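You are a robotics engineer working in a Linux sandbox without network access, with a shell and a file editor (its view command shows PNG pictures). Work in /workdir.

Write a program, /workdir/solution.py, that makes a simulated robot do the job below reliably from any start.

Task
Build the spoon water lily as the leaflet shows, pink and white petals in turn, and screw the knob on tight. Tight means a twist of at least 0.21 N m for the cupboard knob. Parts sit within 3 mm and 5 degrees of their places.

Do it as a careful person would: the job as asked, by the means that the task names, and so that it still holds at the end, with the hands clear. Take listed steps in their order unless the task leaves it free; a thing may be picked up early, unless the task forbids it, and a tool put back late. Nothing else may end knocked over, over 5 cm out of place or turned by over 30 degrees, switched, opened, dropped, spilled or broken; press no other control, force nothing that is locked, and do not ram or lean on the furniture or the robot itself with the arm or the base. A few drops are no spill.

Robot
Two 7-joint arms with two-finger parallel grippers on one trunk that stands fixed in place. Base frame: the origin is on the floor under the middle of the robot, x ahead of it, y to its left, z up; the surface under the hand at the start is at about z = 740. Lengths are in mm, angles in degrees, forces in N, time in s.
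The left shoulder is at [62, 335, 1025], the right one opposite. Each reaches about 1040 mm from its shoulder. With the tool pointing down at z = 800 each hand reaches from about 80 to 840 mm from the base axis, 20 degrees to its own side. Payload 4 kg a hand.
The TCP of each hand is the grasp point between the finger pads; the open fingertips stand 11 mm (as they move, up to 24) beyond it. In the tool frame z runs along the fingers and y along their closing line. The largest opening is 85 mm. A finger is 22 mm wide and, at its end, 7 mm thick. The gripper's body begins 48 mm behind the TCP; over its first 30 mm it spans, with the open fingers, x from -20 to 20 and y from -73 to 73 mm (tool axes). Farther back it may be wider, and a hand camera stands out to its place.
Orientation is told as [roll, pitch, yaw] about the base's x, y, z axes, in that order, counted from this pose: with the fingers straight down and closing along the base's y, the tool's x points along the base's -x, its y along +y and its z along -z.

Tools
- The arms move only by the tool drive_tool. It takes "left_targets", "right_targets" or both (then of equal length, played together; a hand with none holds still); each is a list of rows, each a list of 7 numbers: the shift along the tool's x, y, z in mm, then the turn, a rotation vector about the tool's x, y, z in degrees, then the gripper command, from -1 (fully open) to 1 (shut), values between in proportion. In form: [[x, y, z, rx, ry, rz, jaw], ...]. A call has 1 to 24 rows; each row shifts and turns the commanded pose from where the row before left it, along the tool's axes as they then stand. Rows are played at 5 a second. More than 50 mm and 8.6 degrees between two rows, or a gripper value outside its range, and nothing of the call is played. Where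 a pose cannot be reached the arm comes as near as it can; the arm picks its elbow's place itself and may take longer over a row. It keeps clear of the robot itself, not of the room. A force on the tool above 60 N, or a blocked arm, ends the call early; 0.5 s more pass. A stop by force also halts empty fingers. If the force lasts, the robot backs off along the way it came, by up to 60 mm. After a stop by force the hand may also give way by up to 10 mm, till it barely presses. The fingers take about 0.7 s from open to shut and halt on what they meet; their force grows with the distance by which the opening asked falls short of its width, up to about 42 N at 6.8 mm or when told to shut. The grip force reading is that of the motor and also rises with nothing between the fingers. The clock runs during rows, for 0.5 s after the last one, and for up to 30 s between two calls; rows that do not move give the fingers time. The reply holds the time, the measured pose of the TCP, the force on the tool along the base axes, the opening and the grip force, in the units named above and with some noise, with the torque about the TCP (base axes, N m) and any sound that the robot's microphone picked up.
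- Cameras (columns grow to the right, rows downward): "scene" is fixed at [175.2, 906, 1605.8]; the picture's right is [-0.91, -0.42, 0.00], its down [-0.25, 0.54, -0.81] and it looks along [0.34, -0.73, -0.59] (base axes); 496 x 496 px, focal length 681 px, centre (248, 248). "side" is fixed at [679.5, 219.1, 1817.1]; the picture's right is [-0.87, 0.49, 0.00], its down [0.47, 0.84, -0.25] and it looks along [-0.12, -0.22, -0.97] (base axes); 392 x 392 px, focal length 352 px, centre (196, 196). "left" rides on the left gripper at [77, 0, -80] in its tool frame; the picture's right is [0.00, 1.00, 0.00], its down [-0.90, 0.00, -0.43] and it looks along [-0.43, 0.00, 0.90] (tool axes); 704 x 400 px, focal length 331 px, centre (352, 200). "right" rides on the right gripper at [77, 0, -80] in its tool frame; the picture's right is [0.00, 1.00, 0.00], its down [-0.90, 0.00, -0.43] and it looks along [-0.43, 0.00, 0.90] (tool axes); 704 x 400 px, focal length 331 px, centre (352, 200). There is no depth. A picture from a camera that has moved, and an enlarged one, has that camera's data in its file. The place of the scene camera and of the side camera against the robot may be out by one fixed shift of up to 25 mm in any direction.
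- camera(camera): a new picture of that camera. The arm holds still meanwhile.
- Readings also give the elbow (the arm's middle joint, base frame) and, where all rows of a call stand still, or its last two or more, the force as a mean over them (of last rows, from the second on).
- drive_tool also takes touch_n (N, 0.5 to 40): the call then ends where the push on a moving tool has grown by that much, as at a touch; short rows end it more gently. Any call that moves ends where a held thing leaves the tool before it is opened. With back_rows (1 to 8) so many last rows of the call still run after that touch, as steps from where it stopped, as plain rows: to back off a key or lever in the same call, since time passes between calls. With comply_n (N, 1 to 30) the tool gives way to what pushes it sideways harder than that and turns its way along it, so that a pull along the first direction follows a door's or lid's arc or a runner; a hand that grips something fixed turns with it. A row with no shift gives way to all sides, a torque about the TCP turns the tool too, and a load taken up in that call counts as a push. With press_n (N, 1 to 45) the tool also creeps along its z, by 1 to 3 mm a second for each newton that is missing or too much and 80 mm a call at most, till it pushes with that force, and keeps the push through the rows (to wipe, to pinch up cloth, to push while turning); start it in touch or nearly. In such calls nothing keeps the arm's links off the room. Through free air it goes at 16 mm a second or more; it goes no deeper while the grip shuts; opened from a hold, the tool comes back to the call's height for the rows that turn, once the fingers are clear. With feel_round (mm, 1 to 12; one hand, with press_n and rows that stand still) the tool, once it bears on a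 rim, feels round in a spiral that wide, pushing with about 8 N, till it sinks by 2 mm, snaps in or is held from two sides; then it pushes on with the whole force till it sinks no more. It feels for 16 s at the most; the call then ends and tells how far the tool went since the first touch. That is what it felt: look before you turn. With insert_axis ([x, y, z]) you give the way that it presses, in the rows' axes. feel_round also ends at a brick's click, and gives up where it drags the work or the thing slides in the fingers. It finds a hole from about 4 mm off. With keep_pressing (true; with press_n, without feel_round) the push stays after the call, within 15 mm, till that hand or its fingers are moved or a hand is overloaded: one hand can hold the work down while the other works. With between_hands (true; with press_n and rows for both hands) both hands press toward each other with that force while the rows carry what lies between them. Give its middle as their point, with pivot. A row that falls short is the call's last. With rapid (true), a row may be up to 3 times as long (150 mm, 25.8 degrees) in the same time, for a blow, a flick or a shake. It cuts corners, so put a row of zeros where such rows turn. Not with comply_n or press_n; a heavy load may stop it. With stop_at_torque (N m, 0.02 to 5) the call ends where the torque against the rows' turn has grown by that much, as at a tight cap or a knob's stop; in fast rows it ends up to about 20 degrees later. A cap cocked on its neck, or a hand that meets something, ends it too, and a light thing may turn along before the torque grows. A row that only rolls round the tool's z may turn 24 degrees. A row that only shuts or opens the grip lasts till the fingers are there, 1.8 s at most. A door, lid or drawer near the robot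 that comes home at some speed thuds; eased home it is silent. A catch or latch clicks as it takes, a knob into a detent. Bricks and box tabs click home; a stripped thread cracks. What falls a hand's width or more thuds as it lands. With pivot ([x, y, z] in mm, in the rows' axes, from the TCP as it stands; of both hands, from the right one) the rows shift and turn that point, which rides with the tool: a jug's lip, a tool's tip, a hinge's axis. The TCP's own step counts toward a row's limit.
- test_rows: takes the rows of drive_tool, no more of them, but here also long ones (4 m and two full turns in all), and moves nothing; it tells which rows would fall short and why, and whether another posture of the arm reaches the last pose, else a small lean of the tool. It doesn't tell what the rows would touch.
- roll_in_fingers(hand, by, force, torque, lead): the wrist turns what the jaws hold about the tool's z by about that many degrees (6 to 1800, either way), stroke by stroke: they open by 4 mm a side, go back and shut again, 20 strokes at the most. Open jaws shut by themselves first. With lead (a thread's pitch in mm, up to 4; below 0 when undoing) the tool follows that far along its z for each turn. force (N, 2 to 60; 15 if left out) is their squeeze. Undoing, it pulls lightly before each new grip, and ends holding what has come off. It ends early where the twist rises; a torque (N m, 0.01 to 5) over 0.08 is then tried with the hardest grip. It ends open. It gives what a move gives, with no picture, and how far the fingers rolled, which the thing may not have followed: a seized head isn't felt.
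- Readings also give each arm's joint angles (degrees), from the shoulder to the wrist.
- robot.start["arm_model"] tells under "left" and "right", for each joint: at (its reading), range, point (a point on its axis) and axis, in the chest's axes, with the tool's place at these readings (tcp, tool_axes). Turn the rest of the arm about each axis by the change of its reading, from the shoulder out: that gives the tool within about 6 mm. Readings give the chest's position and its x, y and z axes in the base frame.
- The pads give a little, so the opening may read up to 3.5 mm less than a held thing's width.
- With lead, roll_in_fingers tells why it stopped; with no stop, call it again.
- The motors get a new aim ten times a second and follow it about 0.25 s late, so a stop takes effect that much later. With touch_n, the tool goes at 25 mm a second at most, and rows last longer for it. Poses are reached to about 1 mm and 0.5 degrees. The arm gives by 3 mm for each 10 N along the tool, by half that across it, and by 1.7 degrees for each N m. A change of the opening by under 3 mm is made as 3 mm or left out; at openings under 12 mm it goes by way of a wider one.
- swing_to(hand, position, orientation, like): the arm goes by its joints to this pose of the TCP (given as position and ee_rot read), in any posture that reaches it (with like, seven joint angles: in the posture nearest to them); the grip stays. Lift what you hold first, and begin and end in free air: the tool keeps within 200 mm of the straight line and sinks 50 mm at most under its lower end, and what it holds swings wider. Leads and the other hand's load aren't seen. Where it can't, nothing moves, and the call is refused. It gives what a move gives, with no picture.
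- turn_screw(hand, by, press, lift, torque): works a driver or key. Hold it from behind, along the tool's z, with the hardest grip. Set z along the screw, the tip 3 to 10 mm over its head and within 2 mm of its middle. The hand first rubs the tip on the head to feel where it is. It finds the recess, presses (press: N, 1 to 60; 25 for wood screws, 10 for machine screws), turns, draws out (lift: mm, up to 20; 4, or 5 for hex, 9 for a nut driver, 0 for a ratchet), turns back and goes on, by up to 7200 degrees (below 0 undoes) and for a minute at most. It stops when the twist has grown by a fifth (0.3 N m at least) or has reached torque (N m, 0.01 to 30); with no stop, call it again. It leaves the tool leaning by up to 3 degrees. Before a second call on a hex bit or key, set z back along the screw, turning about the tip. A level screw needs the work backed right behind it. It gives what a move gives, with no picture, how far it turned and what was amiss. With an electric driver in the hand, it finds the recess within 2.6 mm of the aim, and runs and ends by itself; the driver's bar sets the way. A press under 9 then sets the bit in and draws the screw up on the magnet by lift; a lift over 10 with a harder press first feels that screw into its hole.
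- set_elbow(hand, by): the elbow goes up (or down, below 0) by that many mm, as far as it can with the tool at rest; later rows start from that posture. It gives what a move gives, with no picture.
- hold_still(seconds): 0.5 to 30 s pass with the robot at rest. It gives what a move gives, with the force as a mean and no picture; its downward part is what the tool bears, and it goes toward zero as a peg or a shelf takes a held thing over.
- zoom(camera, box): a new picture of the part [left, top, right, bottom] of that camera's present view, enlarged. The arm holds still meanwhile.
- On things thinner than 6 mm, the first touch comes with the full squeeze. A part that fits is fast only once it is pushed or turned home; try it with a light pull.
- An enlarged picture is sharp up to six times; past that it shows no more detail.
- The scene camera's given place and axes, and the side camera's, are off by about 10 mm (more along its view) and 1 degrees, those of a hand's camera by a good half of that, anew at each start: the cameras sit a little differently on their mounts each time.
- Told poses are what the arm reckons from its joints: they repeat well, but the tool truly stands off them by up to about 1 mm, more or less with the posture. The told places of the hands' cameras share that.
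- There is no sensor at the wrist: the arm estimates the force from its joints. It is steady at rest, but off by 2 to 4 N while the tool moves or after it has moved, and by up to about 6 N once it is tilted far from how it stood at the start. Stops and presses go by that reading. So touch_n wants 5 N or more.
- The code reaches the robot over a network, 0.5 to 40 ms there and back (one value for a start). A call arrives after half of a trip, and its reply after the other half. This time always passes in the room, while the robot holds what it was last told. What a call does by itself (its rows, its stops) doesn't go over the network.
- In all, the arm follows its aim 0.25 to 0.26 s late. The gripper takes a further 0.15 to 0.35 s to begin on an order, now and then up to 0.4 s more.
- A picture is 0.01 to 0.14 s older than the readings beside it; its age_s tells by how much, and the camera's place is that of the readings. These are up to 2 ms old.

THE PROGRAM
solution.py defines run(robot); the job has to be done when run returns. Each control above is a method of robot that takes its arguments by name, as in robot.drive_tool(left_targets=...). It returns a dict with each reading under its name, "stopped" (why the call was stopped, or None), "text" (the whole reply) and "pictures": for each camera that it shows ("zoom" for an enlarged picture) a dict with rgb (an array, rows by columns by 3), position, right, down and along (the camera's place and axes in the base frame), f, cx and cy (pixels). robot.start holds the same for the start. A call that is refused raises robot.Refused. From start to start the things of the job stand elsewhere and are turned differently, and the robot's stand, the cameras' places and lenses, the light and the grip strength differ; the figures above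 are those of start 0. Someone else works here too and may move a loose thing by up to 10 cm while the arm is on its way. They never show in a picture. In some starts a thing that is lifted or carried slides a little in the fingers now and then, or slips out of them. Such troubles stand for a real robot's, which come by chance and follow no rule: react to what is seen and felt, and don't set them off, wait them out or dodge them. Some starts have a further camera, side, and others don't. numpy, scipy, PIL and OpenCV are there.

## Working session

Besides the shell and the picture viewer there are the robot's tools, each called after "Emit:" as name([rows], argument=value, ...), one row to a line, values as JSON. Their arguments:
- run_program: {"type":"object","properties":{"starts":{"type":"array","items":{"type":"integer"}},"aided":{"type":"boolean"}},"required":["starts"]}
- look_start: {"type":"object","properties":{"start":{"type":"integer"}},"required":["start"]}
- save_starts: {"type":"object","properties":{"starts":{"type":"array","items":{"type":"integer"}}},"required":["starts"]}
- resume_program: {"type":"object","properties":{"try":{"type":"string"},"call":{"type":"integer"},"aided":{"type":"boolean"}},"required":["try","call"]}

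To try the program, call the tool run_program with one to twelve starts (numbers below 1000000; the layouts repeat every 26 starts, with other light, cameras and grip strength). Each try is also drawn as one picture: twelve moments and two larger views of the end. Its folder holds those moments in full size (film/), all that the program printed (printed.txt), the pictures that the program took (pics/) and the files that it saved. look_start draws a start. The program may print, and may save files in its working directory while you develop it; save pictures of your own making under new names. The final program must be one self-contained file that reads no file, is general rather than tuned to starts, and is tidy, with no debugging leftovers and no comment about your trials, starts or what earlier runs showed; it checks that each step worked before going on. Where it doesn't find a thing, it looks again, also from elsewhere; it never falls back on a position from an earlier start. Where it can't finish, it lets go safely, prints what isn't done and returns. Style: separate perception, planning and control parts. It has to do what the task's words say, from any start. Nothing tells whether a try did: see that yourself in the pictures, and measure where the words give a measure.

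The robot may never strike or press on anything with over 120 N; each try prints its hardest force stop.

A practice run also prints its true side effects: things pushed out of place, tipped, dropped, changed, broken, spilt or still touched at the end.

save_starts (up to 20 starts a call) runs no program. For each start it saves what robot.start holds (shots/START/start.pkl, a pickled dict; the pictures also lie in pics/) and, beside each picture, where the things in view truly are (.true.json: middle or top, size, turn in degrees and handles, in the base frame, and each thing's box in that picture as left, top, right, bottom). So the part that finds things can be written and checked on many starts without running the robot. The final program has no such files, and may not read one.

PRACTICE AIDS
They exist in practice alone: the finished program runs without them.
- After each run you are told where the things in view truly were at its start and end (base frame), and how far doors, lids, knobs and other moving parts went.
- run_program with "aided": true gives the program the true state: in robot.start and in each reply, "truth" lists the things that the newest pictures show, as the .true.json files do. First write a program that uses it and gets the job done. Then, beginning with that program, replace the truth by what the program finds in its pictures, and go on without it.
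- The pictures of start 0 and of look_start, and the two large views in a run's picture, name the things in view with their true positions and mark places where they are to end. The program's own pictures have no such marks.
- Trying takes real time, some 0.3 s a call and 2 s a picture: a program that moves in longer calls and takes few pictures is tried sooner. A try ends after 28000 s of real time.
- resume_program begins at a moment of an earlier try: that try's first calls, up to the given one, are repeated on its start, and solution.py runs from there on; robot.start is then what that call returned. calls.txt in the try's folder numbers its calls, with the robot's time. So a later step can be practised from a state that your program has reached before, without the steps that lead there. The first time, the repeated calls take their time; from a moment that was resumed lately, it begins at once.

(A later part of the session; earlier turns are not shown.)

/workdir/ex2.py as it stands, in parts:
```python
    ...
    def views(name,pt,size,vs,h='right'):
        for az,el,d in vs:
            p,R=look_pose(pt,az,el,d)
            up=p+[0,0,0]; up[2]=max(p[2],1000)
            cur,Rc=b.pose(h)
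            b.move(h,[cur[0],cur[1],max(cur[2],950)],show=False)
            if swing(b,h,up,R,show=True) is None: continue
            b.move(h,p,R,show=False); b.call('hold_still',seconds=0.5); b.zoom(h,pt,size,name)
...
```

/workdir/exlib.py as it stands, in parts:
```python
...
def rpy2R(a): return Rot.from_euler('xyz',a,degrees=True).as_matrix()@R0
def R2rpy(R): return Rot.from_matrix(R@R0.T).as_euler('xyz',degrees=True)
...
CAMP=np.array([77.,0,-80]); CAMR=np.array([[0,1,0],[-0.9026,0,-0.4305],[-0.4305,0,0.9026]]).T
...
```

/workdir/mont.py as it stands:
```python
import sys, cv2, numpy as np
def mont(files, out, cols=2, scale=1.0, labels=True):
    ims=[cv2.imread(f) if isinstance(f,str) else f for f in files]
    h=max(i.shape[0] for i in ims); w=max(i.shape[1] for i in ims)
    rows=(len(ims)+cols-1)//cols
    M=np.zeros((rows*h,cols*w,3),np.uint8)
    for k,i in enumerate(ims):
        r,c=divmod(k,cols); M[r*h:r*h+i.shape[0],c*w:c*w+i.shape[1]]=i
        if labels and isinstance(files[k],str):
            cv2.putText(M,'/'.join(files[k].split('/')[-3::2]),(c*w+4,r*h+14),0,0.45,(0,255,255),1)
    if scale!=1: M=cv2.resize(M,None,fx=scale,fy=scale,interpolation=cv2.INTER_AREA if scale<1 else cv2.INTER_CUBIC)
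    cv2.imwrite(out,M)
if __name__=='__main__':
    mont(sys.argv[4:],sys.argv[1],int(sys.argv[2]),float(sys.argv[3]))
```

View /workdir/v/a.png

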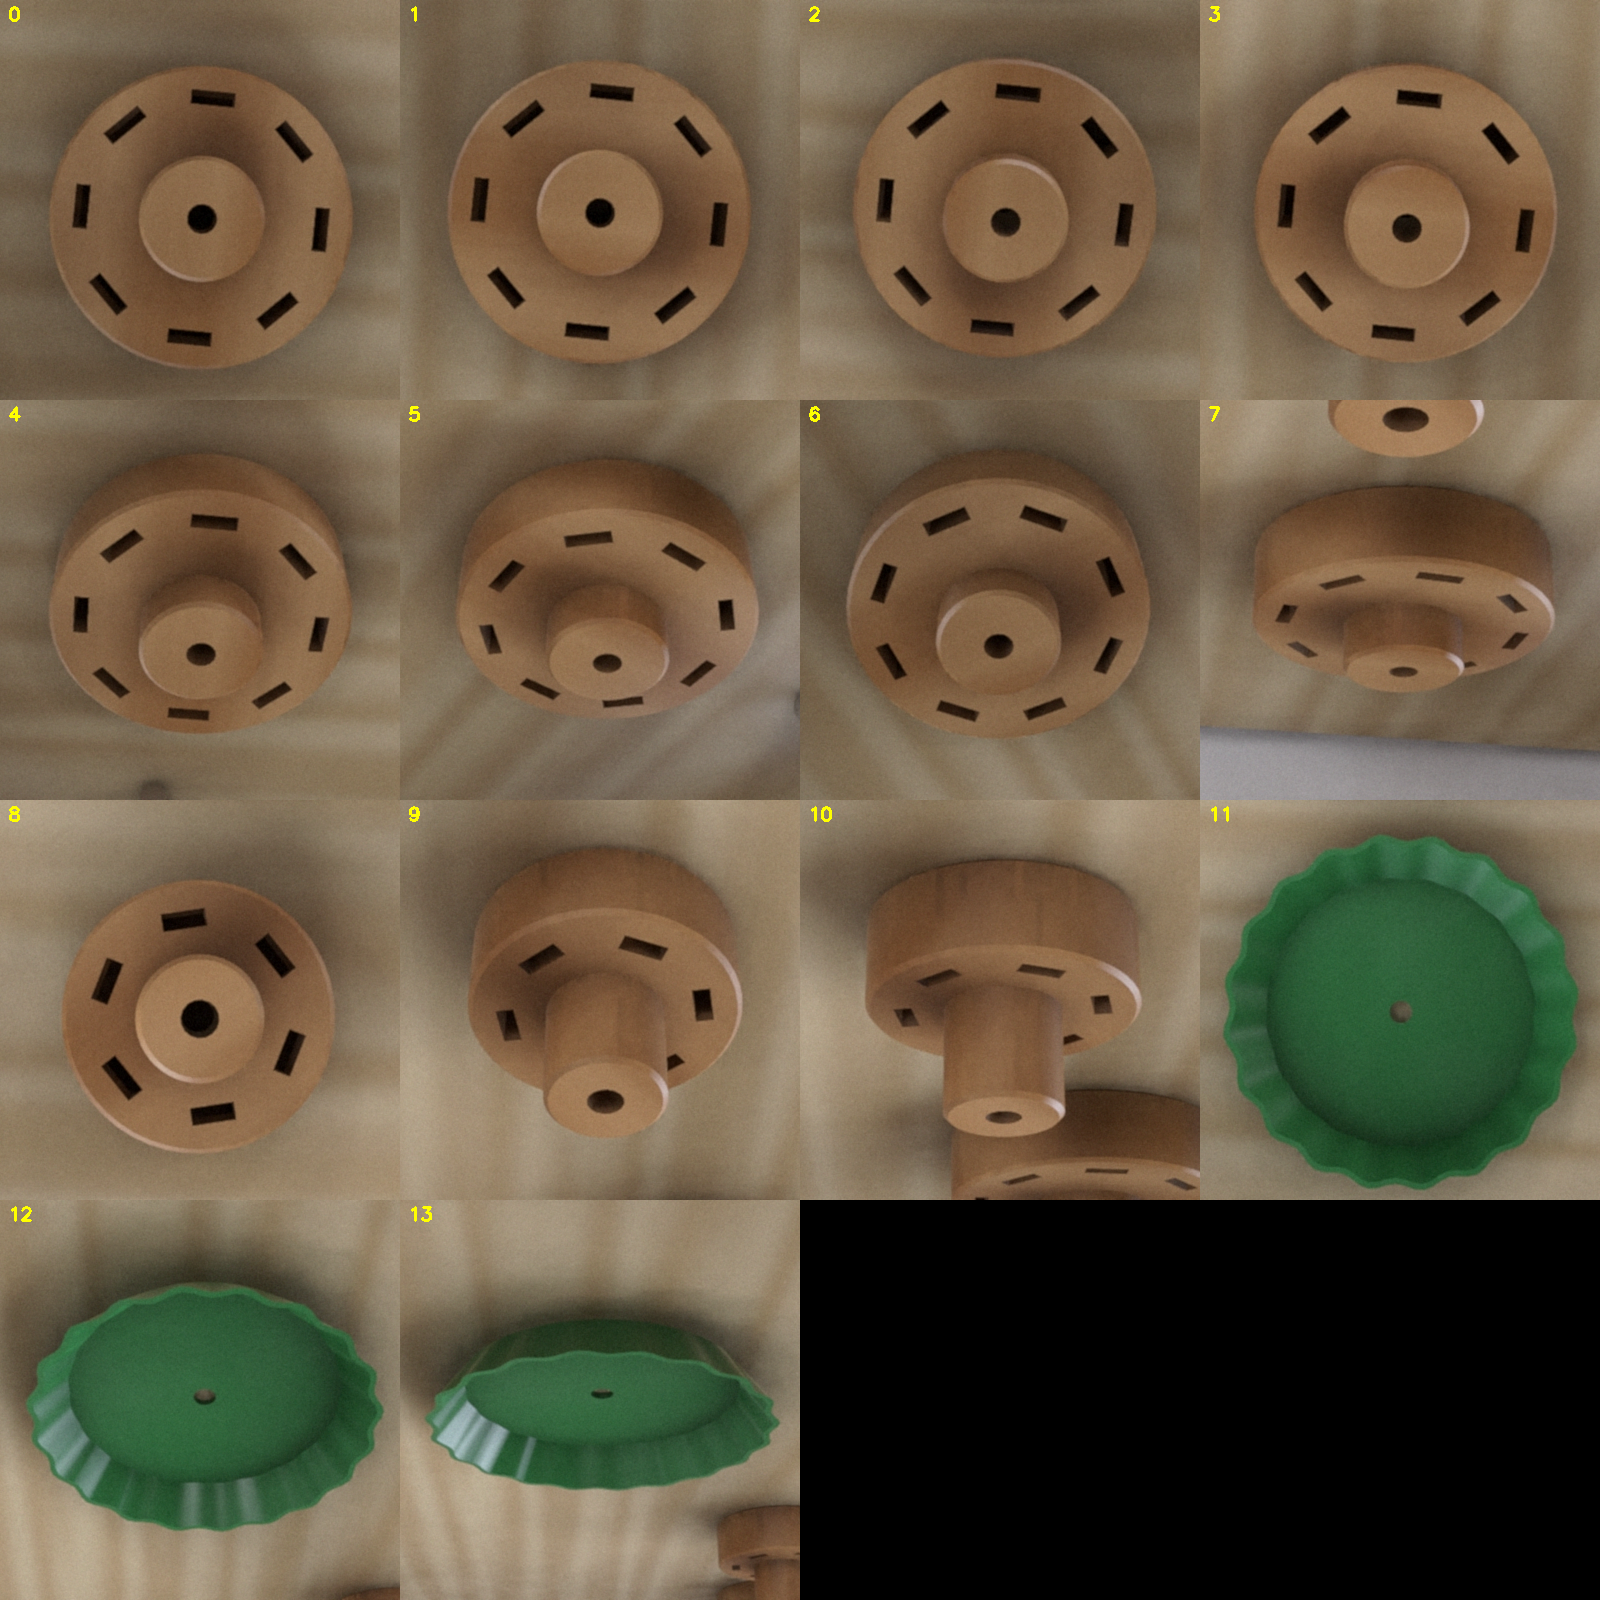

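View /workdir/v/b.png

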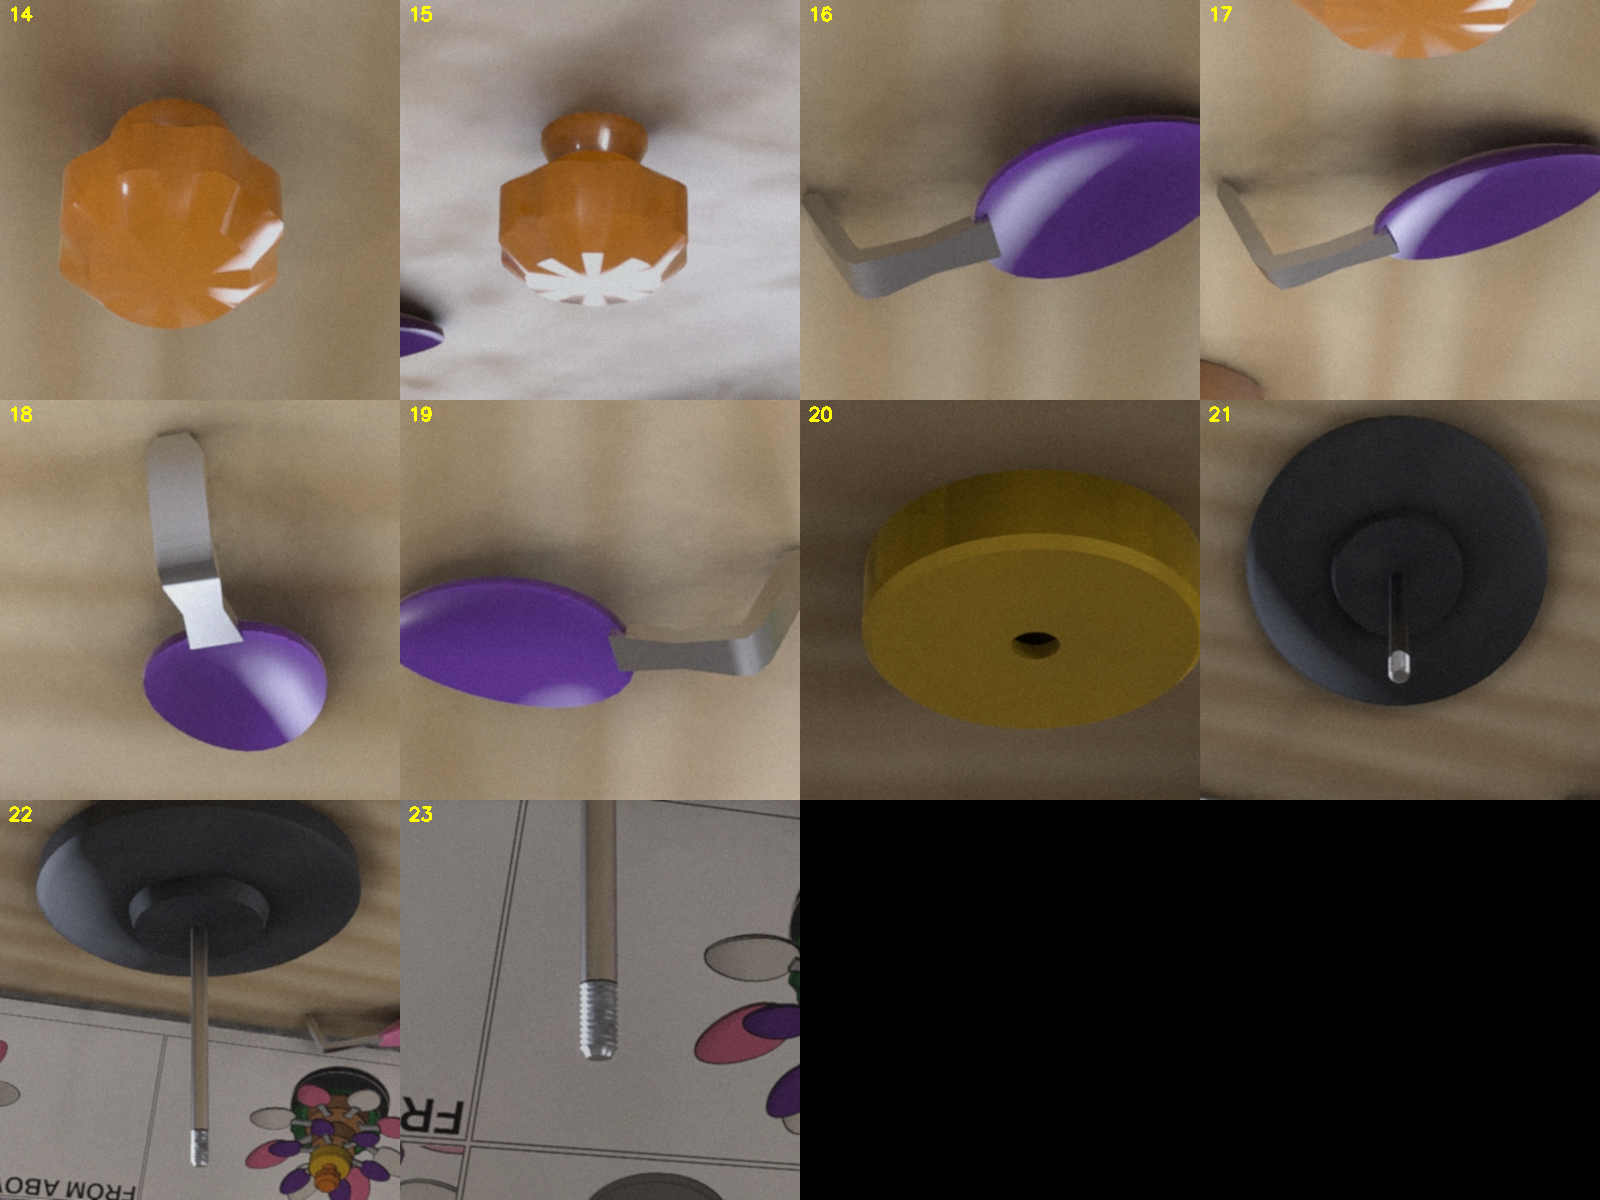

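View /workdir/v/c.png

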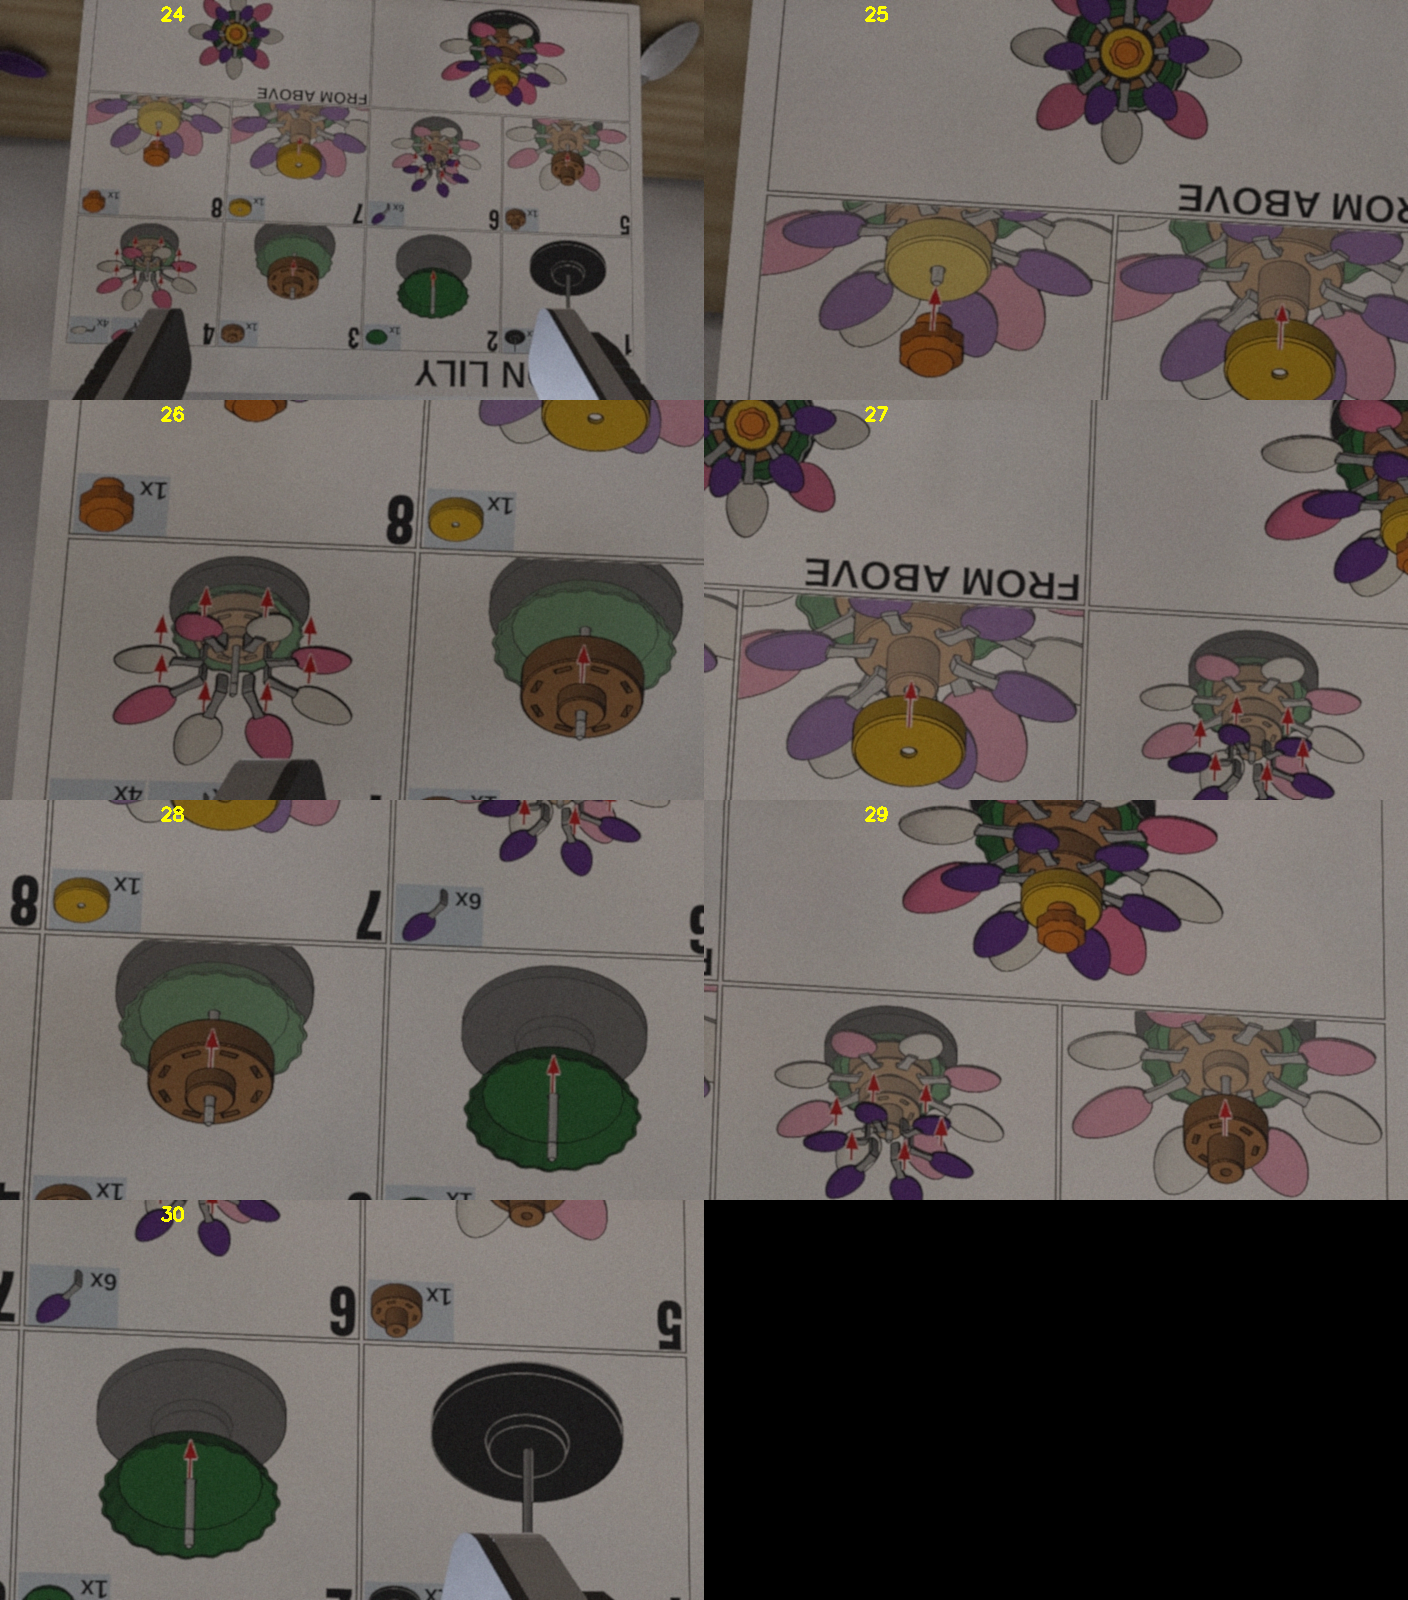

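```bash
cd /workdir; cat > cal1.py <<'EOF'
import pickle,cv2,numpy as np
from exlib import *
from scipy.optimize import least_squares
L=pickle.load(open('runs/007_start0/log.pkl','rb'))
def camof(p): return np.array(p['position']),np.c_[p['right'],p['down'],p['along']]
def proj(p,X,d=np.zeros(6),k=1):
    c,R=camof(p); R=Rot.from_matrix(R).as_matrix(); c=c+R@d[:3]; R=R@Rot.from_rotvec(np.radians(d[3:6])).as_matrix()
    q=(np.atleast_2d(X)-c)@R
    return q[:,:2]/q[:,2:]*p['f']*k+[p['cx']-.5,p['cy']-.5]
def blobs(p):
    g=cv2.GaussianBlur(p['rgb'][:,:,0].astype(np.float32),(0,0),1)
    bg=cv2.morphologyEx(g,cv2.MORPH_CLOSE,np.ones((41,41),np.uint8))
    m=(g/bg<0.62).astype(np.uint8)
    n,lab,st,ce=cv2.connectedComponentsWithStats(m)
    return ce[1:][st[1:,4]>60]
def model(x):
    a=np.radians(x[3]+45*np.arange(8))
    return np.r_[np.c_[x[0]+x[4]*np.cos(a),x[1]+x[4]*np.sin(a),np.full(8,x[2])],[[x[0],x[1],x[2]+x[5]]]]
if __name__=='__main__':
  for l in L[:2]:
    c,R=camof(l[4]); print(l[3].T@(c-l[2]), (l[3].T@R).round(4).tolist())
  x0=np.array([503,-536,760,174,30,12.])
  obs=[]
  for l in L[:7]:
    p=l[4]; B=blobs(p); U=proj(p,model(x0)); sh=B[np.argmin(np.linalg.norm(B-U[8],axis=1))]-U[8]
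    D=np.linalg.norm(B[None]-(U+sh)[:,None],axis=2); ok=D.min(1)<12
    obs.append((p,np.where(ok)[0],B[D.argmin(1)][ok]))
  for freek in (0,1):
    def res(v): return np.concatenate([((proj(p,model(v[:6])[i],v[6:12],1+freek*v[12])-b)*250/p['f']).ravel() for p,i,b in obs])
    r=least_squares(res,np.r_[x0,np.zeros(7)]); print(r.x.round(3).tolist(),np.sqrt(np.mean(r.fun**2)))
    for p,i,b in obs:
        e=(proj(p,model(r.x[:6])[i],r.x[6:12],1+freek*r.x[12])-b)*250/p['f']; print(len(i),e.mean(0),e.std(0))
EOF
python3 cal1.py
```

```text
[ 76.05  -0.16 -80.9 ] [[-0.0013, -0.9032, -0.4292], [1.0, -0.0008, -0.0015], [0.001, -0.4292, 0.9032]]
[ 77.18  -1.58 -80.47] [[-0.0007, -0.9038, -0.428], [1.0, -0.001, 0.0005], [-0.0009, -0.4279, 0.9038]]
[505.374, -537.107, 761.154, 174.423, 33.962, 13.618, -3.419, -3.945, -37.619, -0.052, 0.515, -0.233, 0.0] 0.19449219208199497
9 [-0.09  0.15] [0.03 0.02]
9 [ 0.06 -0.19] [0.01 0.03]
9 [-0.01  0.02] [0.04 0.04]
9 [ 0.31 -0.04] [0.03 0.02]
9 [ 0.14 -0.18] [0.03 0.05]
9 [-0.4 -0.1] [0.08 0.06]
9 [-0.01  0.34] [0.05 0.04]
[505.377, -537.109, 761.113, 174.421, 34.031, 13.699, -3.543, -4.254, -47.62, -0.109, 0.521, -0.23, 0.033] 0.19402497639051952
9 [-0.09  0.15] [0.03 0.02]
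9 [ 0.06 -0.19] [0.01 0.03]
9 [-0.01  0.02] [0.03 0.04]
9 [ 0.31 -0.04] [0.03 0.01]
9 [ 0.14 -0.18] [0.02 0.05]
9 [-0.4 -0.1] [0.07 0.05]
9 [-0.01  0.34] [0.05 0.04]
```

```bash
cd /workdir; cat > cal2.py <<'EOF'
from cal1 import *
for l in L[:25]:
    c,R=camof(l[4]); print(l[0],l[3].T@(c-l[2]), np.degrees(Rot.from_matrix(CAMR.T@l[3].T@R).as_rotvec()), 'world off',c-l[2]-l[3]@CAMP, R2rpy(l[3]).round())
x0=np.array([503,-536,760,174,30,12.])
obs=[]
for l in L[:7]:
    p=l[4]; B=blobs(p); U=proj(p,model(x0)); sh=B[np.argmin(np.linalg.norm(B-U[8],axis=1))]-U[8]
    D=np.linalg.norm(B[None]-(U+sh)[:,None],axis=2); ok=D.min(1)<12
    obs.append((p,np.where(ok)[0],B[D.argmin(1)][ok]))
def res(v): return np.r_[np.concatenate([((proj(p,model(v[:6])[i],v[6:12])-b)*250/p['f']).ravel() for p,i,b in obs]),100*(v[4]-30)]
r=least_squares(res,np.r_[x0,np.zeros(6)]); print(r.x.round(3).tolist(),np.sqrt(np.mean(r.fun**2)))
EOF
python3 cal2.py
```

```text
large [ 76.05  -0.16 -80.9 ] [ 0.08 -0.09  0.04] world off [ 1.24 -0.16  0.41] [ 0. 25. -0.]
large [ 77.18  -1.58 -80.47] [0.16 0.03 0.06] world off [1.58 0.04 0.51] [-0. 25. 90.]
large [ 78.57  -0.15 -80.23] [0.01 0.14 0.1 ] world off [1.45 0.16 0.64] [  -0.   16. -180.]
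large [ 77.19   1.24 -80.51] [-0.09 -0.06  0.13] world off [1.24 0.05 0.54] [ -0.  16. -90.]
large [ 75.2   -0.19 -80.26] [ 0.01 -0.11 -0.03] world off [ 1.73 -0.18  0.55] [-0. -9.  0.]
large [ 76.12   1.13 -80.16] [-0.12 -0.13  0.  ] world off [ 1.37 -0.1   0.44] [ -0. -20. -60.]
large [ 76.16  -1.23 -80.52] [ 0.14 -0.02  0.07] world off [1.47 0.07 0.59] [-0. -4. 60.]
large [ 76.36   1.33 -80.21] [-0.05 -0.09 -0.02] world off [ 1.37 -0.13  0.56] [ -0. -39. -80.]
small [ 75.86   0.03 -81.39] [ 0.03 -0.08  0.06] world off [1.63 0.04 0.77] [-0. 25.  0.]
small [ 76.58   1.48 -80.55] [-0.07 -0.08  0.07] world off [ 1.48 -0.21  0.65] [ -0. -19. -90.]
small [ 76.13   1.48 -80.23] [-0.07 -0.14  0.02] world off [ 1.47 -0.52  0.74] [  0. -40. -90.]
tin [ 75.87   0.   -80.98] [ 0.02 -0.08  0.11] world off [1.44 0.   0.41] [ 0. 25.  0.]
tin [ 76.42   1.27 -80.45] [-0.06 -0.09 -0.02] world off [ 1.27 -0.4   0.62] [  0. -19. -90.]
tin [ 76.29   1.68 -80.37] [-0.05 -0.09  0.03] world off [ 1.68 -0.32  0.74] [ -0. -40. -90.]
knob [ 76.52   1.2  -80.53] [-0.13 -0.05 -0.01] world off [ 1.2  -0.27  0.67] [ -0. -20. -90.]
knob [ 75.76   0.92 -79.84] [-0.07 -0.14 -0.05] world off [ 1.39 -0.21  0.66] [ -0. -39. -49.]
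tea [ 76.71   1.38 -80.53] [-0.08 -0.09  0.  ] world off [ 1.38 -0.09  0.59] [ -0. -19. -90.]
tea [ 76.64   1.47 -80.02] [-0.14 -0.13  0.01] world off [ 1.46 -0.28  0.26] [  0. -39. -91.]
tea [ 75.16  -0.09 -80.11] [ 0.06 -0.13 -0.06] world off [ 1.7  -0.09  0.72] [  0. -19.   0.]
tea [ 76.79  -1.57 -80.47] [ 0.1  -0.07  0.11] world off [1.57 0.05 0.51] [  0. -20.  90.]
disc [ 75.4    0.08 -79.77] [ 0.03 -0.13 -0.08] world off [1.51 0.07 0.59] [ -0. -29.  -0.]
stand [ 75.6   -0.16 -80.87] [ 0.05 -0.11  0.01] world off [1.49 0.09 0.73] [-0.  6. 10.]
stand [ 75.56  -0.69 -79.54] [ 0.13 -0.14 -0.08] world off [ 1.55 -0.17  0.56] [  0. -39.  20.]
rod [ 75.56  -0.69 -79.54] [ 0.13 -0.14 -0.08] world off [ 1.55 -0.17  0.56] [  0. -39.  20.]
leaf [ 75.33  -0.33 -79.79] [ 0.06 -0.15 -0.02] world off [ 1.59 -0.19  0.63] [  0. -29.   5.]
[505.233, -537.02, 760.753, 174.567, 30.0, 12.033, -3.232, -3.384, -4.196, -0.041, 0.575, -0.368] 0.20004219572346268
```

```bash
cd /workdir; cat > cal3.py <<'EOF'
from cal1 import *
x0=np.array([503,-536,760,174,30,12.])
for mode in (0,1):
  obs=[]
  for l in L[:7]:
    p=dict(l[4])
    if mode:
        R=l[3]@CAMR; p.update(position=l[2]+l[3]@CAMP,right=R[:,0],down=R[:,1],along=R[:,2])
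    B=blobs(p); U=proj(p,model(x0)); sh=B[np.argmin(np.linalg.norm(B-U[8],axis=1))]-U[8]
    D=np.linalg.norm(B[None]-(U+sh)[:,None],axis=2); ok=D.min(1)<12
    obs.append((p,np.where(ok)[0],B[D.argmin(1)][ok]))
  def res(v): return np.r_[np.concatenate([((proj(p,model(v[:6])[i],v[6:12])-b)*250/p['f']).ravel() for p,i,b in obs]),100*(v[4]-30)]
  r=least_squares(res,np.r_[x0,np.zeros(6)]); print(r.x.round(3).tolist(),np.sqrt(np.mean(r.fun**2)))
L2=pickle.load(open('runs/006_start0/log.pkl','rb'))
for l in L2:
    c,R=camof(l[4]); print('world off',c-l[2]-l[3]@CAMP, np.degrees(Rot.from_matrix(R@CAMR.T@l[3].T).as_rotvec()))
for s in range(12):
    st=pickle.load(open(f'shots/{s}/start.pkl','rb')); o=[]
    for h in('left','right'):
        c,R=camof(st['pictures'][h]); T=rpy2R(st[h+'_ee_rot']); o+=[c-st[h+'_position']-T@CAMP, np.degrees(Rot.from_matrix(R@CAMR.T@T.T).as_rotvec()),st['pictures'][h]['f'],st['pictures'][h]['rgb'].shape[:2]]
    print(s,*o, st['chest position'],list(st['pictures']))
EOF
python3 cal3.py
```

```text
[505.233, -537.02, 760.753, 174.567, 30.0, 12.033, -3.232, -3.384, -4.196, -0.041, 0.575, -0.368] 0.20004219572346268
[504.014, -536.531, 759.406, 174.703, 30.0, 12.017, -3.459, -3.819, -3.377, -0.075, 0.594, -0.435] 0.17154605757792193
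world off [0.67 0.18 0.78] [-0.11  0.05 -0.06]
world off [0.93 0.47 0.92] [-0.08  0.1  -0.08]
world off [ 1.16 -0.05  0.81] [-0.14  0.04 -0.08]
world off [0.81 0.62 0.91] [-0.12  0.06 -0.14]
world off [0.5  0.73 0.67] [-0.11  0.   -0.16]
world off [0.96 0.95 0.77] [-0.15  0.05 -0.01]
world off [0.53 0.79 0.64] [-0.11 -0.02 -0.11]
world off [0.55 0.58 0.64] [-0.09  0.06 -0.13]
0 [0.9  0.53 0.9 ] [-0.1   0.09 -0.13] 331.2 (400, 704) [ 1.54 -0.    0.53] [-0.07  0.03 -0.11] 331.2 (400, 704) [0.1, 0.1, 1024.9] ['scene', 'right', 'left', 'side']
1 [-0.4   0.43  0.7 ] [-0.02 -0.06 -0.05] 331.2 (400, 704) [-0.26  1.64  0.63] [-0.06 -0.02  0.01] 331.2 (400, 704) [0.1, -0.0, 1024.9] ['scene', 'right', 'left', 'side']
2 [-0.76  0.1   1.03] [0.05 0.07 0.09] 331.2 (400, 704) [-0.4  1.8  0.7] [0.08 0.05 0.06] 331.2 (400, 704) [0.1, -0.1, 1024.7] ['scene', 'right', 'left', 'side']
3 [ 1.   -0.17  0.9 ] [-0.02 -0.    0.1 ] 331.2 (400, 704) [ 0.94 -1.    0.53] [-0.    0.01  0.08] 331.2 (400, 704) [0.1, 0.0, 1024.7] ['scene', 'right', 'left', 'side']
4 [-0.02  0.44  0.57] [-0.07  0.03  0.03] 331.2 (400, 704) [0.94 0.63 0.43] [-0.05 -0.03 -0.03] 331.2 (400, 704) [-0.0, 0.1, 1024.8] ['scene', 'right', 'left', 'side']
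5 [ 0.1 -0.4  0.5] [-0.11 -0.02 -0.05] 331.2 (400, 704) [-0.8  -1.07  0.6 ] [-0.07 -0.02 -0.05] 331.2 (400, 704) [0.1, 0.1, 1024.7] ['scene', 'right', 'left', 'side']
6 [0.74 0.58 0.63] [-0.01  0.   -0.03] 331.2 (400, 704) [ 1.4  -0.47  0.5 ] [ 0.04  0.06 -0.1 ] 331.2 (400, 704) [-0.2, 0.0, 1024.8] ['scene', 'right', 'left', 'side']
7 [0.66 0.73 0.97] [-0.05 -0.09 -0.04] 331.2 (400, 704) [1.5 0.7 0.8] [ 0.01 -0.05  0.02] 331.2 (400, 704) [0.0, 0.0, 1024.7] ['scene', 'right', 'left', 'side']
8 [ 0.64 -0.17  0.53] [-0.02 -0.08  0.01] 331.2 (400, 704) [ 0.7  -1.29  0.4 ] [ 0.   -0.05  0.01] 331.2 (400, 704) [-0.0, -0.0, 1025.0] ['scene', 'right', 'left', 'side']
9 [0.7  0.33 0.7 ] [-0.02  0.02 -0.06] 331.2 (400, 704) [ 1.5 -0.6  0.4] [0.04 0.04 0.01] 331.2 (400, 704) [-0.0, -0.1, 1024.9] ['scene', 'right', 'left', 'side']
10 [ 0.54 -0.8   0.83] [-0.02  0.13 -0.06] 331.2 (400, 704) [-0.6 -1.4  0.4] [-0.01  0.03 -0.11] 331.2 (400, 704) [-0.2, -0.1, 1024.7] ['scene', 'right', 'left', 'side']
11 [ 0.24 -1.    0.73] [-0.08  0.1   0.18] 331.2 (400, 704) [-0.92 -0.9   0.37] [-0.02  0.1   0.15] 331.2 (400, 704) [0.0, 0.1, 1024.9] ['scene', 'right', 'left', 'side']
```

```bash
mkdir -p /workdir/src; cd /workdir; cat > src/a_geometry.py <<'EOF'
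import itertools
from dataclasses import dataclass, field

import cv2
import numpy as np
from scipy.optimize import least_squares
from scipy.spatial import ConvexHull
from scipy.spatial.transform import Rotation

# ======================================================================================
# Geometry: poses are 4 x 4 matrices, lengths are in mm, angles in degrees
# ======================================================================================

X, Y, Z = np.eye(3)
TOOL_DOWN = np.diag([-1.0, 1.0, -1.0, 1.0])


def unit(v):
    return v / np.maximum(np.linalg.norm(v, axis=-1, keepdims=True), 1e-9)


def frame(rotation=np.eye(3), origin=(0, 0, 0)):
    pose = np.eye(4)
    pose[:3, :3], pose[:3, 3] = rotation, origin
    return pose


def shift(*xyz):
    return frame(origin=np.ravel(xyz))


def turn(axis, angle=1.0):
    """Turn about an axis by an angle, or by a rotation vector alone."""
    return frame(Rotation.from_rotvec(np.asarray(axis, float) * angle, degrees=True).as_matrix())


def inverse(pose):
    return frame(pose[:3, :3].T, -pose[:3, :3].T @ pose[:3, 3])


def place(pose, points):
    return np.asarray(points, float) @ pose[:3, :3].T + pose[:3, 3]


def rotation_vector(pose):
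    return Rotation.from_matrix(pose[:3, :3]).as_rotvec(degrees=True)


def angle_between(a, b):
    return float(np.degrees(np.arccos(np.clip(unit(a) @ unit(b), -1, 1))))


def heading(v):
    return float(np.degrees(np.arctan2(v[1], v[0])))


def wrap(angle, period=360.0):
    return (angle + period / 2) % period - period / 2


def tilt_of(pose):
    return angle_between(pose[:3, 2], Z)


def blend(a, b, share):
    """The pose that share of the way from a to b."""
    pose = a @ turn(rotation_vector(inverse(a) @ b), share)
    pose[:3, 3] = a[:3, 3] + share * (b[:3, 3] - a[:3, 3])
    return pose


def pose_from_reading(position, angles):
    return frame(Rotation.from_euler("xyz", angles, degrees=True).as_matrix(), position) @ TOOL_DOWN


def reading_from_pose(pose):
    angles = Rotation.from_matrix((pose @ TOOL_DOWN)[:3, :3]).as_euler("xyz", degrees=True)
    return pose[:3, 3].tolist(), angles.tolist()


def ring(radius, z, count=32):
    angles = np.linspace(0, 2 * np.pi, count, endpoint=False)
    return np.c_[radius * np.cos(angles), radius * np.sin(angles), np.full(count, float(z))]


def corners(xs, ys, zs):
    return np.array(list(itertools.product(xs, ys, zs)), float)


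def along_segments(starts, ends, spacing):
    """Evenly spread points on segments, and for each the number of its segment."""
    lengths = np.linalg.norm(ends - starts, axis=1)
    reach = np.r_[0, np.cumsum(lengths)]
    at = np.arange(spacing / 2, reach[-1], spacing)
    index = np.searchsorted(reach, at) - 1
    share = (at - reach[index]) / lengths[index]
    return starts[index] + share[:, None] * (ends - starts)[index], index


class Convex:
    """A convex piece of a solid. Its tag tells what its edges look like; None hides them."""

    def __init__(self, points, tag=None, crease=50.0):
        hull = ConvexHull(points)
        self.tag = tag
        self.points = hull.points[hull.vertices]
        self.planes = np.unique(hull.equations.round(5), axis=0)
        self.middle = (self.points.min(0) + self.points.max(0)) / 2
        self.radius = np.linalg.norm(self.points - self.middle, axis=1).max()
        face, corner = np.nonzero(hull.neighbors > np.arange(len(hull.neighbors))[:, None])
        sides = np.stack([hull.equations[face], hull.equations[hull.neighbors[face, corner]]], 1)
        bend = np.einsum("ij,ij->i", sides[:, 0, :3], sides[:, 1, :3])
        real = bend < 0.99999
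        self.starts = hull.points[hull.simplices[face, (corner + 1) % 3]][real]
        self.ends = hull.points[hull.simplices[face, (corner + 2) % 3]][real]
        self.sides, self.sharp = sides[real], bend[real] < np.cos(np.radians(crease))

    def edges_seen_from(self, eye):
        """Masks of the outline's edges and of the sharp edges that face the eye."""
        facing = self.sides[..., :3] @ eye + self.sides[..., 3] > 0
        return facing[:, 0] != facing[:, 1], facing.all(1) & self.sharp

    def hides(self, points, eye, grow=0.0):
        """Whether the line of sight from each point to the eye passes through this piece."""
        at_point = points @ self.planes[:, :3].T + self.planes[:, 3] - grow
        at_eye = self.planes[:, :3] @ eye + self.planes[:, 3] - grow
        with np.errstate(divide="ignore", invalid="ignore"):
            share = at_point / (at_point - at_eye)
        enters = np.where(at_point > 0, np.where(at_eye > 0, 2.0, share), 0.0).max(1)
        leaves = np.where((at_point <= 0) & (at_eye > 0), share, 1.0).min(1)
        return enters < leaves

    def distance(self, points):
        """A lower bound of each point's distance from the piece; below 0 inside it."""
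        return (points @ self.planes[:, :3].T + self.planes[:, 3]).max(-1)


@dataclass
class Mark:
    """A closed line on a flat face, running anticlockwise about the face's normal."""
    line: np.ndarray
    tag: str = "hole"
    normal: np.ndarray = field(default_factory=lambda: Z)


class Solid:
    """A rigid thing: convex pieces and the marks on them."""

    def __init__(self, pieces, marks=()):
        self.pieces, self.marks = list(pieces), list(marks)
        self.points = np.vstack([piece.points for piece in self.pieces])
        self.middle = (self.points.min(0) + self.points.max(0)) / 2
        self.radius = np.linalg.norm(self.points - self.middle, axis=1).max()

    def hides(self, points, eye, grow=0.0):
        return np.any([piece.hides(points, eye, grow) for piece in self.pieces], axis=0)

    def distance(self, points):
        return np.min([piece.distance(points) for piece in self.pieces], axis=0)

    def visible_edges(self, eye, spacing):
        """Points on the edges that the eye sees: place, direction, outward side and tag."""
        groups = []
        for piece in self.pieces:
            if piece.tag:
                for chosen, tag in zip(piece.edges_seen_from(eye), (piece.tag, "crease")):
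                    if chosen.any():
                        outward = piece.sides[chosen, :, :3].sum(1)
                        groups.append((piece.starts[chosen], piece.ends[chosen], outward, tag, piece))
        for mark in self.marks:
            if unit(eye - mark.line[0]) @ mark.normal > 0.15:
                ends = np.roll(mark.line, -1, axis=0)
                groups.append((mark.line, ends, np.cross(ends - mark.line, mark.normal), mark.tag, None))
        found = [(np.zeros((0, 3)),) * 3 + (np.zeros(0, str),)]
        for starts, ends, outward, tag, owner in groups:
            points, index = along_segments(starts, ends, spacing * (0.6 if owner is None else 1.0))
            seen = np.ones(len(points), bool)
            for piece in self.pieces:
                if piece is not owner:
                    seen &= ~piece.hides(points, eye, -0.05 if owner is None else 0.05)
            index = index[seen]
            found.append((points[seen], unit(ends - starts)[index], unit(outward)[index],
                          np.full(len(index), tag)))
        return tuple(np.concatenate(column) for column in zip(*found))
EOF
cat > src/c_fit.py <<'EOF'


# ======================================================================================
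# Perception: pictures, and solids fitted to their edges
# ======================================================================================

class View:
    """A picture of a hand camera, with the tool's pose and the things in front of the lens."""

    def __init__(self, picture, tool, mount, blockers=()):
        self.rgb = picture["rgb"]
        self.focal = float(picture["f"])
        self.centre = np.array([picture["cx"], picture["cy"]]) - 0.5
        self.size = np.array(self.rgb.shape[1::-1])
        self.tool, self.mount, self.blockers = tool, mount, list(blockers)
        logs = np.log(cv2.GaussianBlur(self.rgb.astype(np.float32), (0, 0), 0.9) + 12.0)
        red, green, blue = logs.transpose(2, 0, 1)
        self.tones = np.dstack([(red + green + blue) / 3, red - green, (red + green) / 2 - blue])

    @property
    def camera(self):
        return self.tool @ self.mount

    @property
    def eye(self):
        return self.camera[:3, 3]

    def project(self, points):
        local = place(inverse(self.camera), points)
        return local[..., :2] / np.maximum(local[..., 2:], 1.0) * self.focal + self.centre

    def rays(self, pixels):
        flat = (np.asarray(pixels, float) - self.centre) / self.focal
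        return np.concatenate([flat, np.ones_like(flat[..., :1])], -1) @ self.camera[:3, :3].T

    def at_height(self, pixels, z):
        rays = self.rays(pixels)
        return self.eye + rays * (z - self.eye[2]) / np.minimum(rays[..., 2:], -1e-3)

    def scale_at(self, point):
        """Pixels per mm."""
        return self.focal / max((point - self.eye) @ self.camera[:3, 2], 1.0)

    def shows(self, points, others=(), border=3, grow=1.0):
        """Whether each point is in the picture, with neither the fingers nor others before it."""
        pixels = self.project(points)
        seen = ((pixels > border) & (pixels < self.size - 1 - border)).all(-1)
        for solid, pose in [*self.blockers, *others]:
            back = inverse(pose)
            if seen.any():
                seen[seen] = ~solid.hides(place(back, points[seen]), place(back, self.eye), grow)
        return seen

    def sample(self, pixels):
        pixels = pixels.astype(np.float32)
        return cv2.remap(self.tones, pixels[..., 0], pixels[..., 1], cv2.INTER_LINEAR,
                         borderMode=cv2.BORDER_REPLICATE)


def edge_strength(tags, slopes):
    """How much a change of (brightness, redness, yellowness), going outward, suits each tag."""
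    light, red, yellow = slopes.transpose(2, 0, 1)
    plain = np.sqrt(light ** 2 + 2 * red ** 2 + 2 * yellow ** 2)
    suited = {
        "hole": 0.6 * light,
        "pink": 0.7 * yellow - 1.3 * red,
        "purple": 0.8 * yellow - 0.4 * red,
        "white": np.maximum(1.6 * yellow - 0.5 * light, -light),
        "green": red,
        "orange": -0.8 * red - 0.6 * yellow,
        "yellow": -yellow,
        "black": 0.5 * light + yellow,
    }
    strength = plain
    for tag in set(tags) & set(suited):
        strength = np.where((tags == tag)[:, None], np.maximum(suited[tag], 0), strength)
    return strength


class Edges:
    """A solid's visible edge points in one view, and the picture's edges found across each."""

    CHOICES = 4

    def __init__(self, view, solid, pose, reach, others=(), spacing=1.5):
        local, direction, outward, tags = solid.visible_edges(place(inverse(pose), view.eye), spacing)
        seen = view.shows(place(pose, local), others)
        self.view, self.local, self.tags = view, local[seen], tags[seen]
        self.scale = view.scale_at(place(pose, solid.middle))
        self.pixels = view.project(place(pose, self.local))
        run = view.project(place(pose, self.local + 0.1 * direction[seen])) - self.pixels
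        self.normals = unit(run[:, ::-1] * [1, -1])
        out = view.project(place(pose, self.local + 0.1 * outward[seen])) - self.pixels
        self.normals *= np.where((out * self.normals).sum(1) < 0, -1, 1)[:, None]
        self.offsets = self.weights = np.zeros((0, self.CHOICES))
        if len(self.local):
            self.search(int(np.clip(reach * self.scale, 4, 70)))

    def search(self, reach):
        steps = np.arange(-reach - 2, reach + 3)
        lines = self.pixels[:, None] + steps[None, :, None] * self.normals[:, None]
        beside = self.normals[:, None, ::-1] * [1, -1]
        profile = sum(self.view.sample(lines + k * beside) for k in (-1.5, 0, 1.5)) / 3
        strength = edge_strength(self.tags, (profile[:, 2:] - profile[:, :-2]) / 2)
        before, here, after = strength[:, :-2], strength[:, 1:-1], strength[:, 2:]
        peaks = np.where((here > before) & (here >= after), here, 0)
        exact = steps[2:-2] + 0.5 * (before - after) / np.minimum(before - 2 * here + after, -1e-9)
        best = np.argsort(-peaks, axis=1)[:, :self.CHOICES]
        power = np.take_along_axis(peaks, best, 1) ** 2
        self.offsets = np.where(power > 0, np.take_along_axis(exact, best, 1), 0) / self.scale
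        self.weights = power / (power + 0.03 ** 2) * np.sqrt(power / (power.max(1, keepdims=True) + 1e-9))

    def travel(self, pose):
        """How far each point has moved across its edge, in mm, if the solid has this pose."""
        return ((self.view.project(place(pose, self.local)) - self.pixels) * self.normals).sum(1) / self.scale

    def pull(self, travel, blur):
        """For each point the gap to the edge that it most likely belongs to, and the trust in it."""
        gaps = self.offsets - travel[:, None]
        odds = self.weights * np.exp(-0.5 * (gaps / max(blur, 0.7 / self.scale)) ** 2)
        total = odds.sum(1)
        return (odds * gaps).sum(1) / (total + 1e-9), total / (total + 0.15)


@dataclass
class Fit:
    pose: np.ndarray
    score: float                # share of the visible edge points that lie on an edge
    count: int
    shares: dict                # that share for each tag


def nudged(pose, pivot, step):
    """The pose shifted by step[:3] and turned by step[3:] about a point of it, in its own axes."""
    return pose @ shift(pivot + step[:3]) @ turn(step[3:]) @ shift(-pivot)


def fit_solid(solid, pose, views, slack, blurs=(3.0, 1.5, 0.7, 0.3), others=(), spacing=1.5):
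    """Moves a solid onto the edges in the views. Slack is the doubt about the first pose:
    three shifts and three turns in the solid's own axes."""
    step, probes = np.zeros(6), np.eye(6) * 0.01
    stiffness = np.diag(1 / np.square(slack))
    for blur in blurs:
        now = nudged(pose, solid.middle, step)
        edges = [Edges(view, solid, now, 3 * blur + 0.5, others, spacing) for view in views]
        slopes = np.vstack([np.stack([e.travel(nudged(pose, solid.middle, step + probe)) / 0.01
                                      for probe in probes], 1) for e in edges])
        for _ in range(5):
            now = nudged(pose, solid.middle, step)
            gaps, trust = np.hstack([e.pull(e.travel(now), blur) for e in edges])
            weighted = slopes.T * trust / (2 * blur) ** 2
            step = step + np.linalg.solve(weighted @ slopes + stiffness, weighted @ gaps - stiffness @ step)
    pose = nudged(pose, solid.middle, step)
    trust = np.hstack([e.pull(e.travel(pose), blurs[-1])[1] for e in edges])
    tags = np.hstack([e.tags for e in edges])
    shares = {tag: float(trust[tags == tag].mean()) for tag in set(tags)}
    return Fit(pose, float(trust.sum() / (len(trust) + 5)), len(trust), shares)
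EOF
cat > shape1.py <<'EOF'
exec(open('src/a_geometry.py').read()+open('src/c_fit.py').read())
import pickle
from mont import mont
np.set_printoptions(precision=2,suppress=True,linewidth=160)
MOUNT=frame(turn(Y,-25.4)[:3,:3]@np.array([[0,-1,0],[1,0,0],[0,0,1.]]),[77,0,-80])
def draw(view,solid,pose,col=(0,255,0),img=None,sp=0.7):
    img=view.rgb[:,:,::-1].copy() if img is None else img
    l,d,o,t=solid.visible_edges(place(inverse(pose),view.eye),sp)
    for u in view.project(place(pose,l)): cv2.circle(img,(int(u[0]*16),int(u[1]*16)),8,col,-1,cv2.LINE_AA,4)
    return img
def load(run,names,cal):
    L=pickle.load(open(f'runs/{run}/log.pkl','rb'))
    return [View(l[4],frame(l[3],l[2]),MOUNT@shift(cal[:3])@turn(cal[3:])) for l in L if l[0] in names]
CALR=np.array([-3.459, -3.819, -3.377, -0.075, 0.594, -0.435])
def tri(views,px):
    A=np.zeros((3,3));b=np.zeros(3)
    for v,p in zip(views,px):
        if p is None: continue
        d=unit(v.rays(np.array(p,float))); M=np.eye(3)-np.outer(d,d); A+=M; b+=M@v.eye
    return np.linalg.solve(A,b)
if __name__=='__main__':
    print(MOUNT)
    V=load('006_start0',['soup'],np.zeros(6))
    pts={'tip':[(165,258),(862-704,194),(159,190),None,(203,100),(407,43),None,(399,352)],
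    'stemA':[(438,164),(1153-704,201),(451,213),None,(455,244),(1131-704,259),(433,265),(1080-704,200)],
    'stemB':[(454,219),(1151-704,247),(448,252),None,(414,260),(1078-704,259),(378,265),(1138-704,200)],
    'waistA':[(513,151),(1228-704,213),(525,229),None,(497,278),(1124-704,303),(426,333),(1088-704,154)],
    'waistB':[(525,191),(1227-704,248),(522,258),None,(467,291),(1084-704,303),(385,333),(1133-704,154)],
    'tangA':[None,(1347-704,167),(650,159),None,(570,242),None,None,None]}
    def res(c):
        W=load_c(c); r=[]
        for k,p in pts.items():
            P=tri(W,p); r+=[v.project(P)-q for v,q in zip(W,p) if q is not None]
        return np.r_[np.ravel(r),c[:3]/4,c[3:]/.5]
    def load_c(c):
        for v in V: v.mount=MOUNT@shift(c[:3])@turn(c[3:])
        return V
    r=least_squares(res,np.zeros(6),loss='soft_l1',f_scale=2); print(r.x,np.abs(r.fun).mean())
    load_c(r.x); B=shift(414,233,740)@turn(Z,-74)
    for k,p in pts.items(): print(k,place(inverse(B),tri(V,p)))
EOF
python3 shape1.py
```

```text
[[  0.    -0.9   -0.43  77.  ]
 [  1.     0.     0.     0.  ]
 [  0.    -0.43   0.9  -80.  ]
 [  0.     0.     0.     1.  ]]
[-6.87  0.74 -3.53  0.33 -0.48  0.13] 1.5225708252699364
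tip [43.89 -0.5   5.06]
stemA [-8.04 -4.91 14.33]
stemB [-7.92  4.87 14.34]
waistA [-20.75  -3.69  16.58]
waistB [-20.79   3.64  16.65]
tangA [-43.95  -3.21  -0.22]
```

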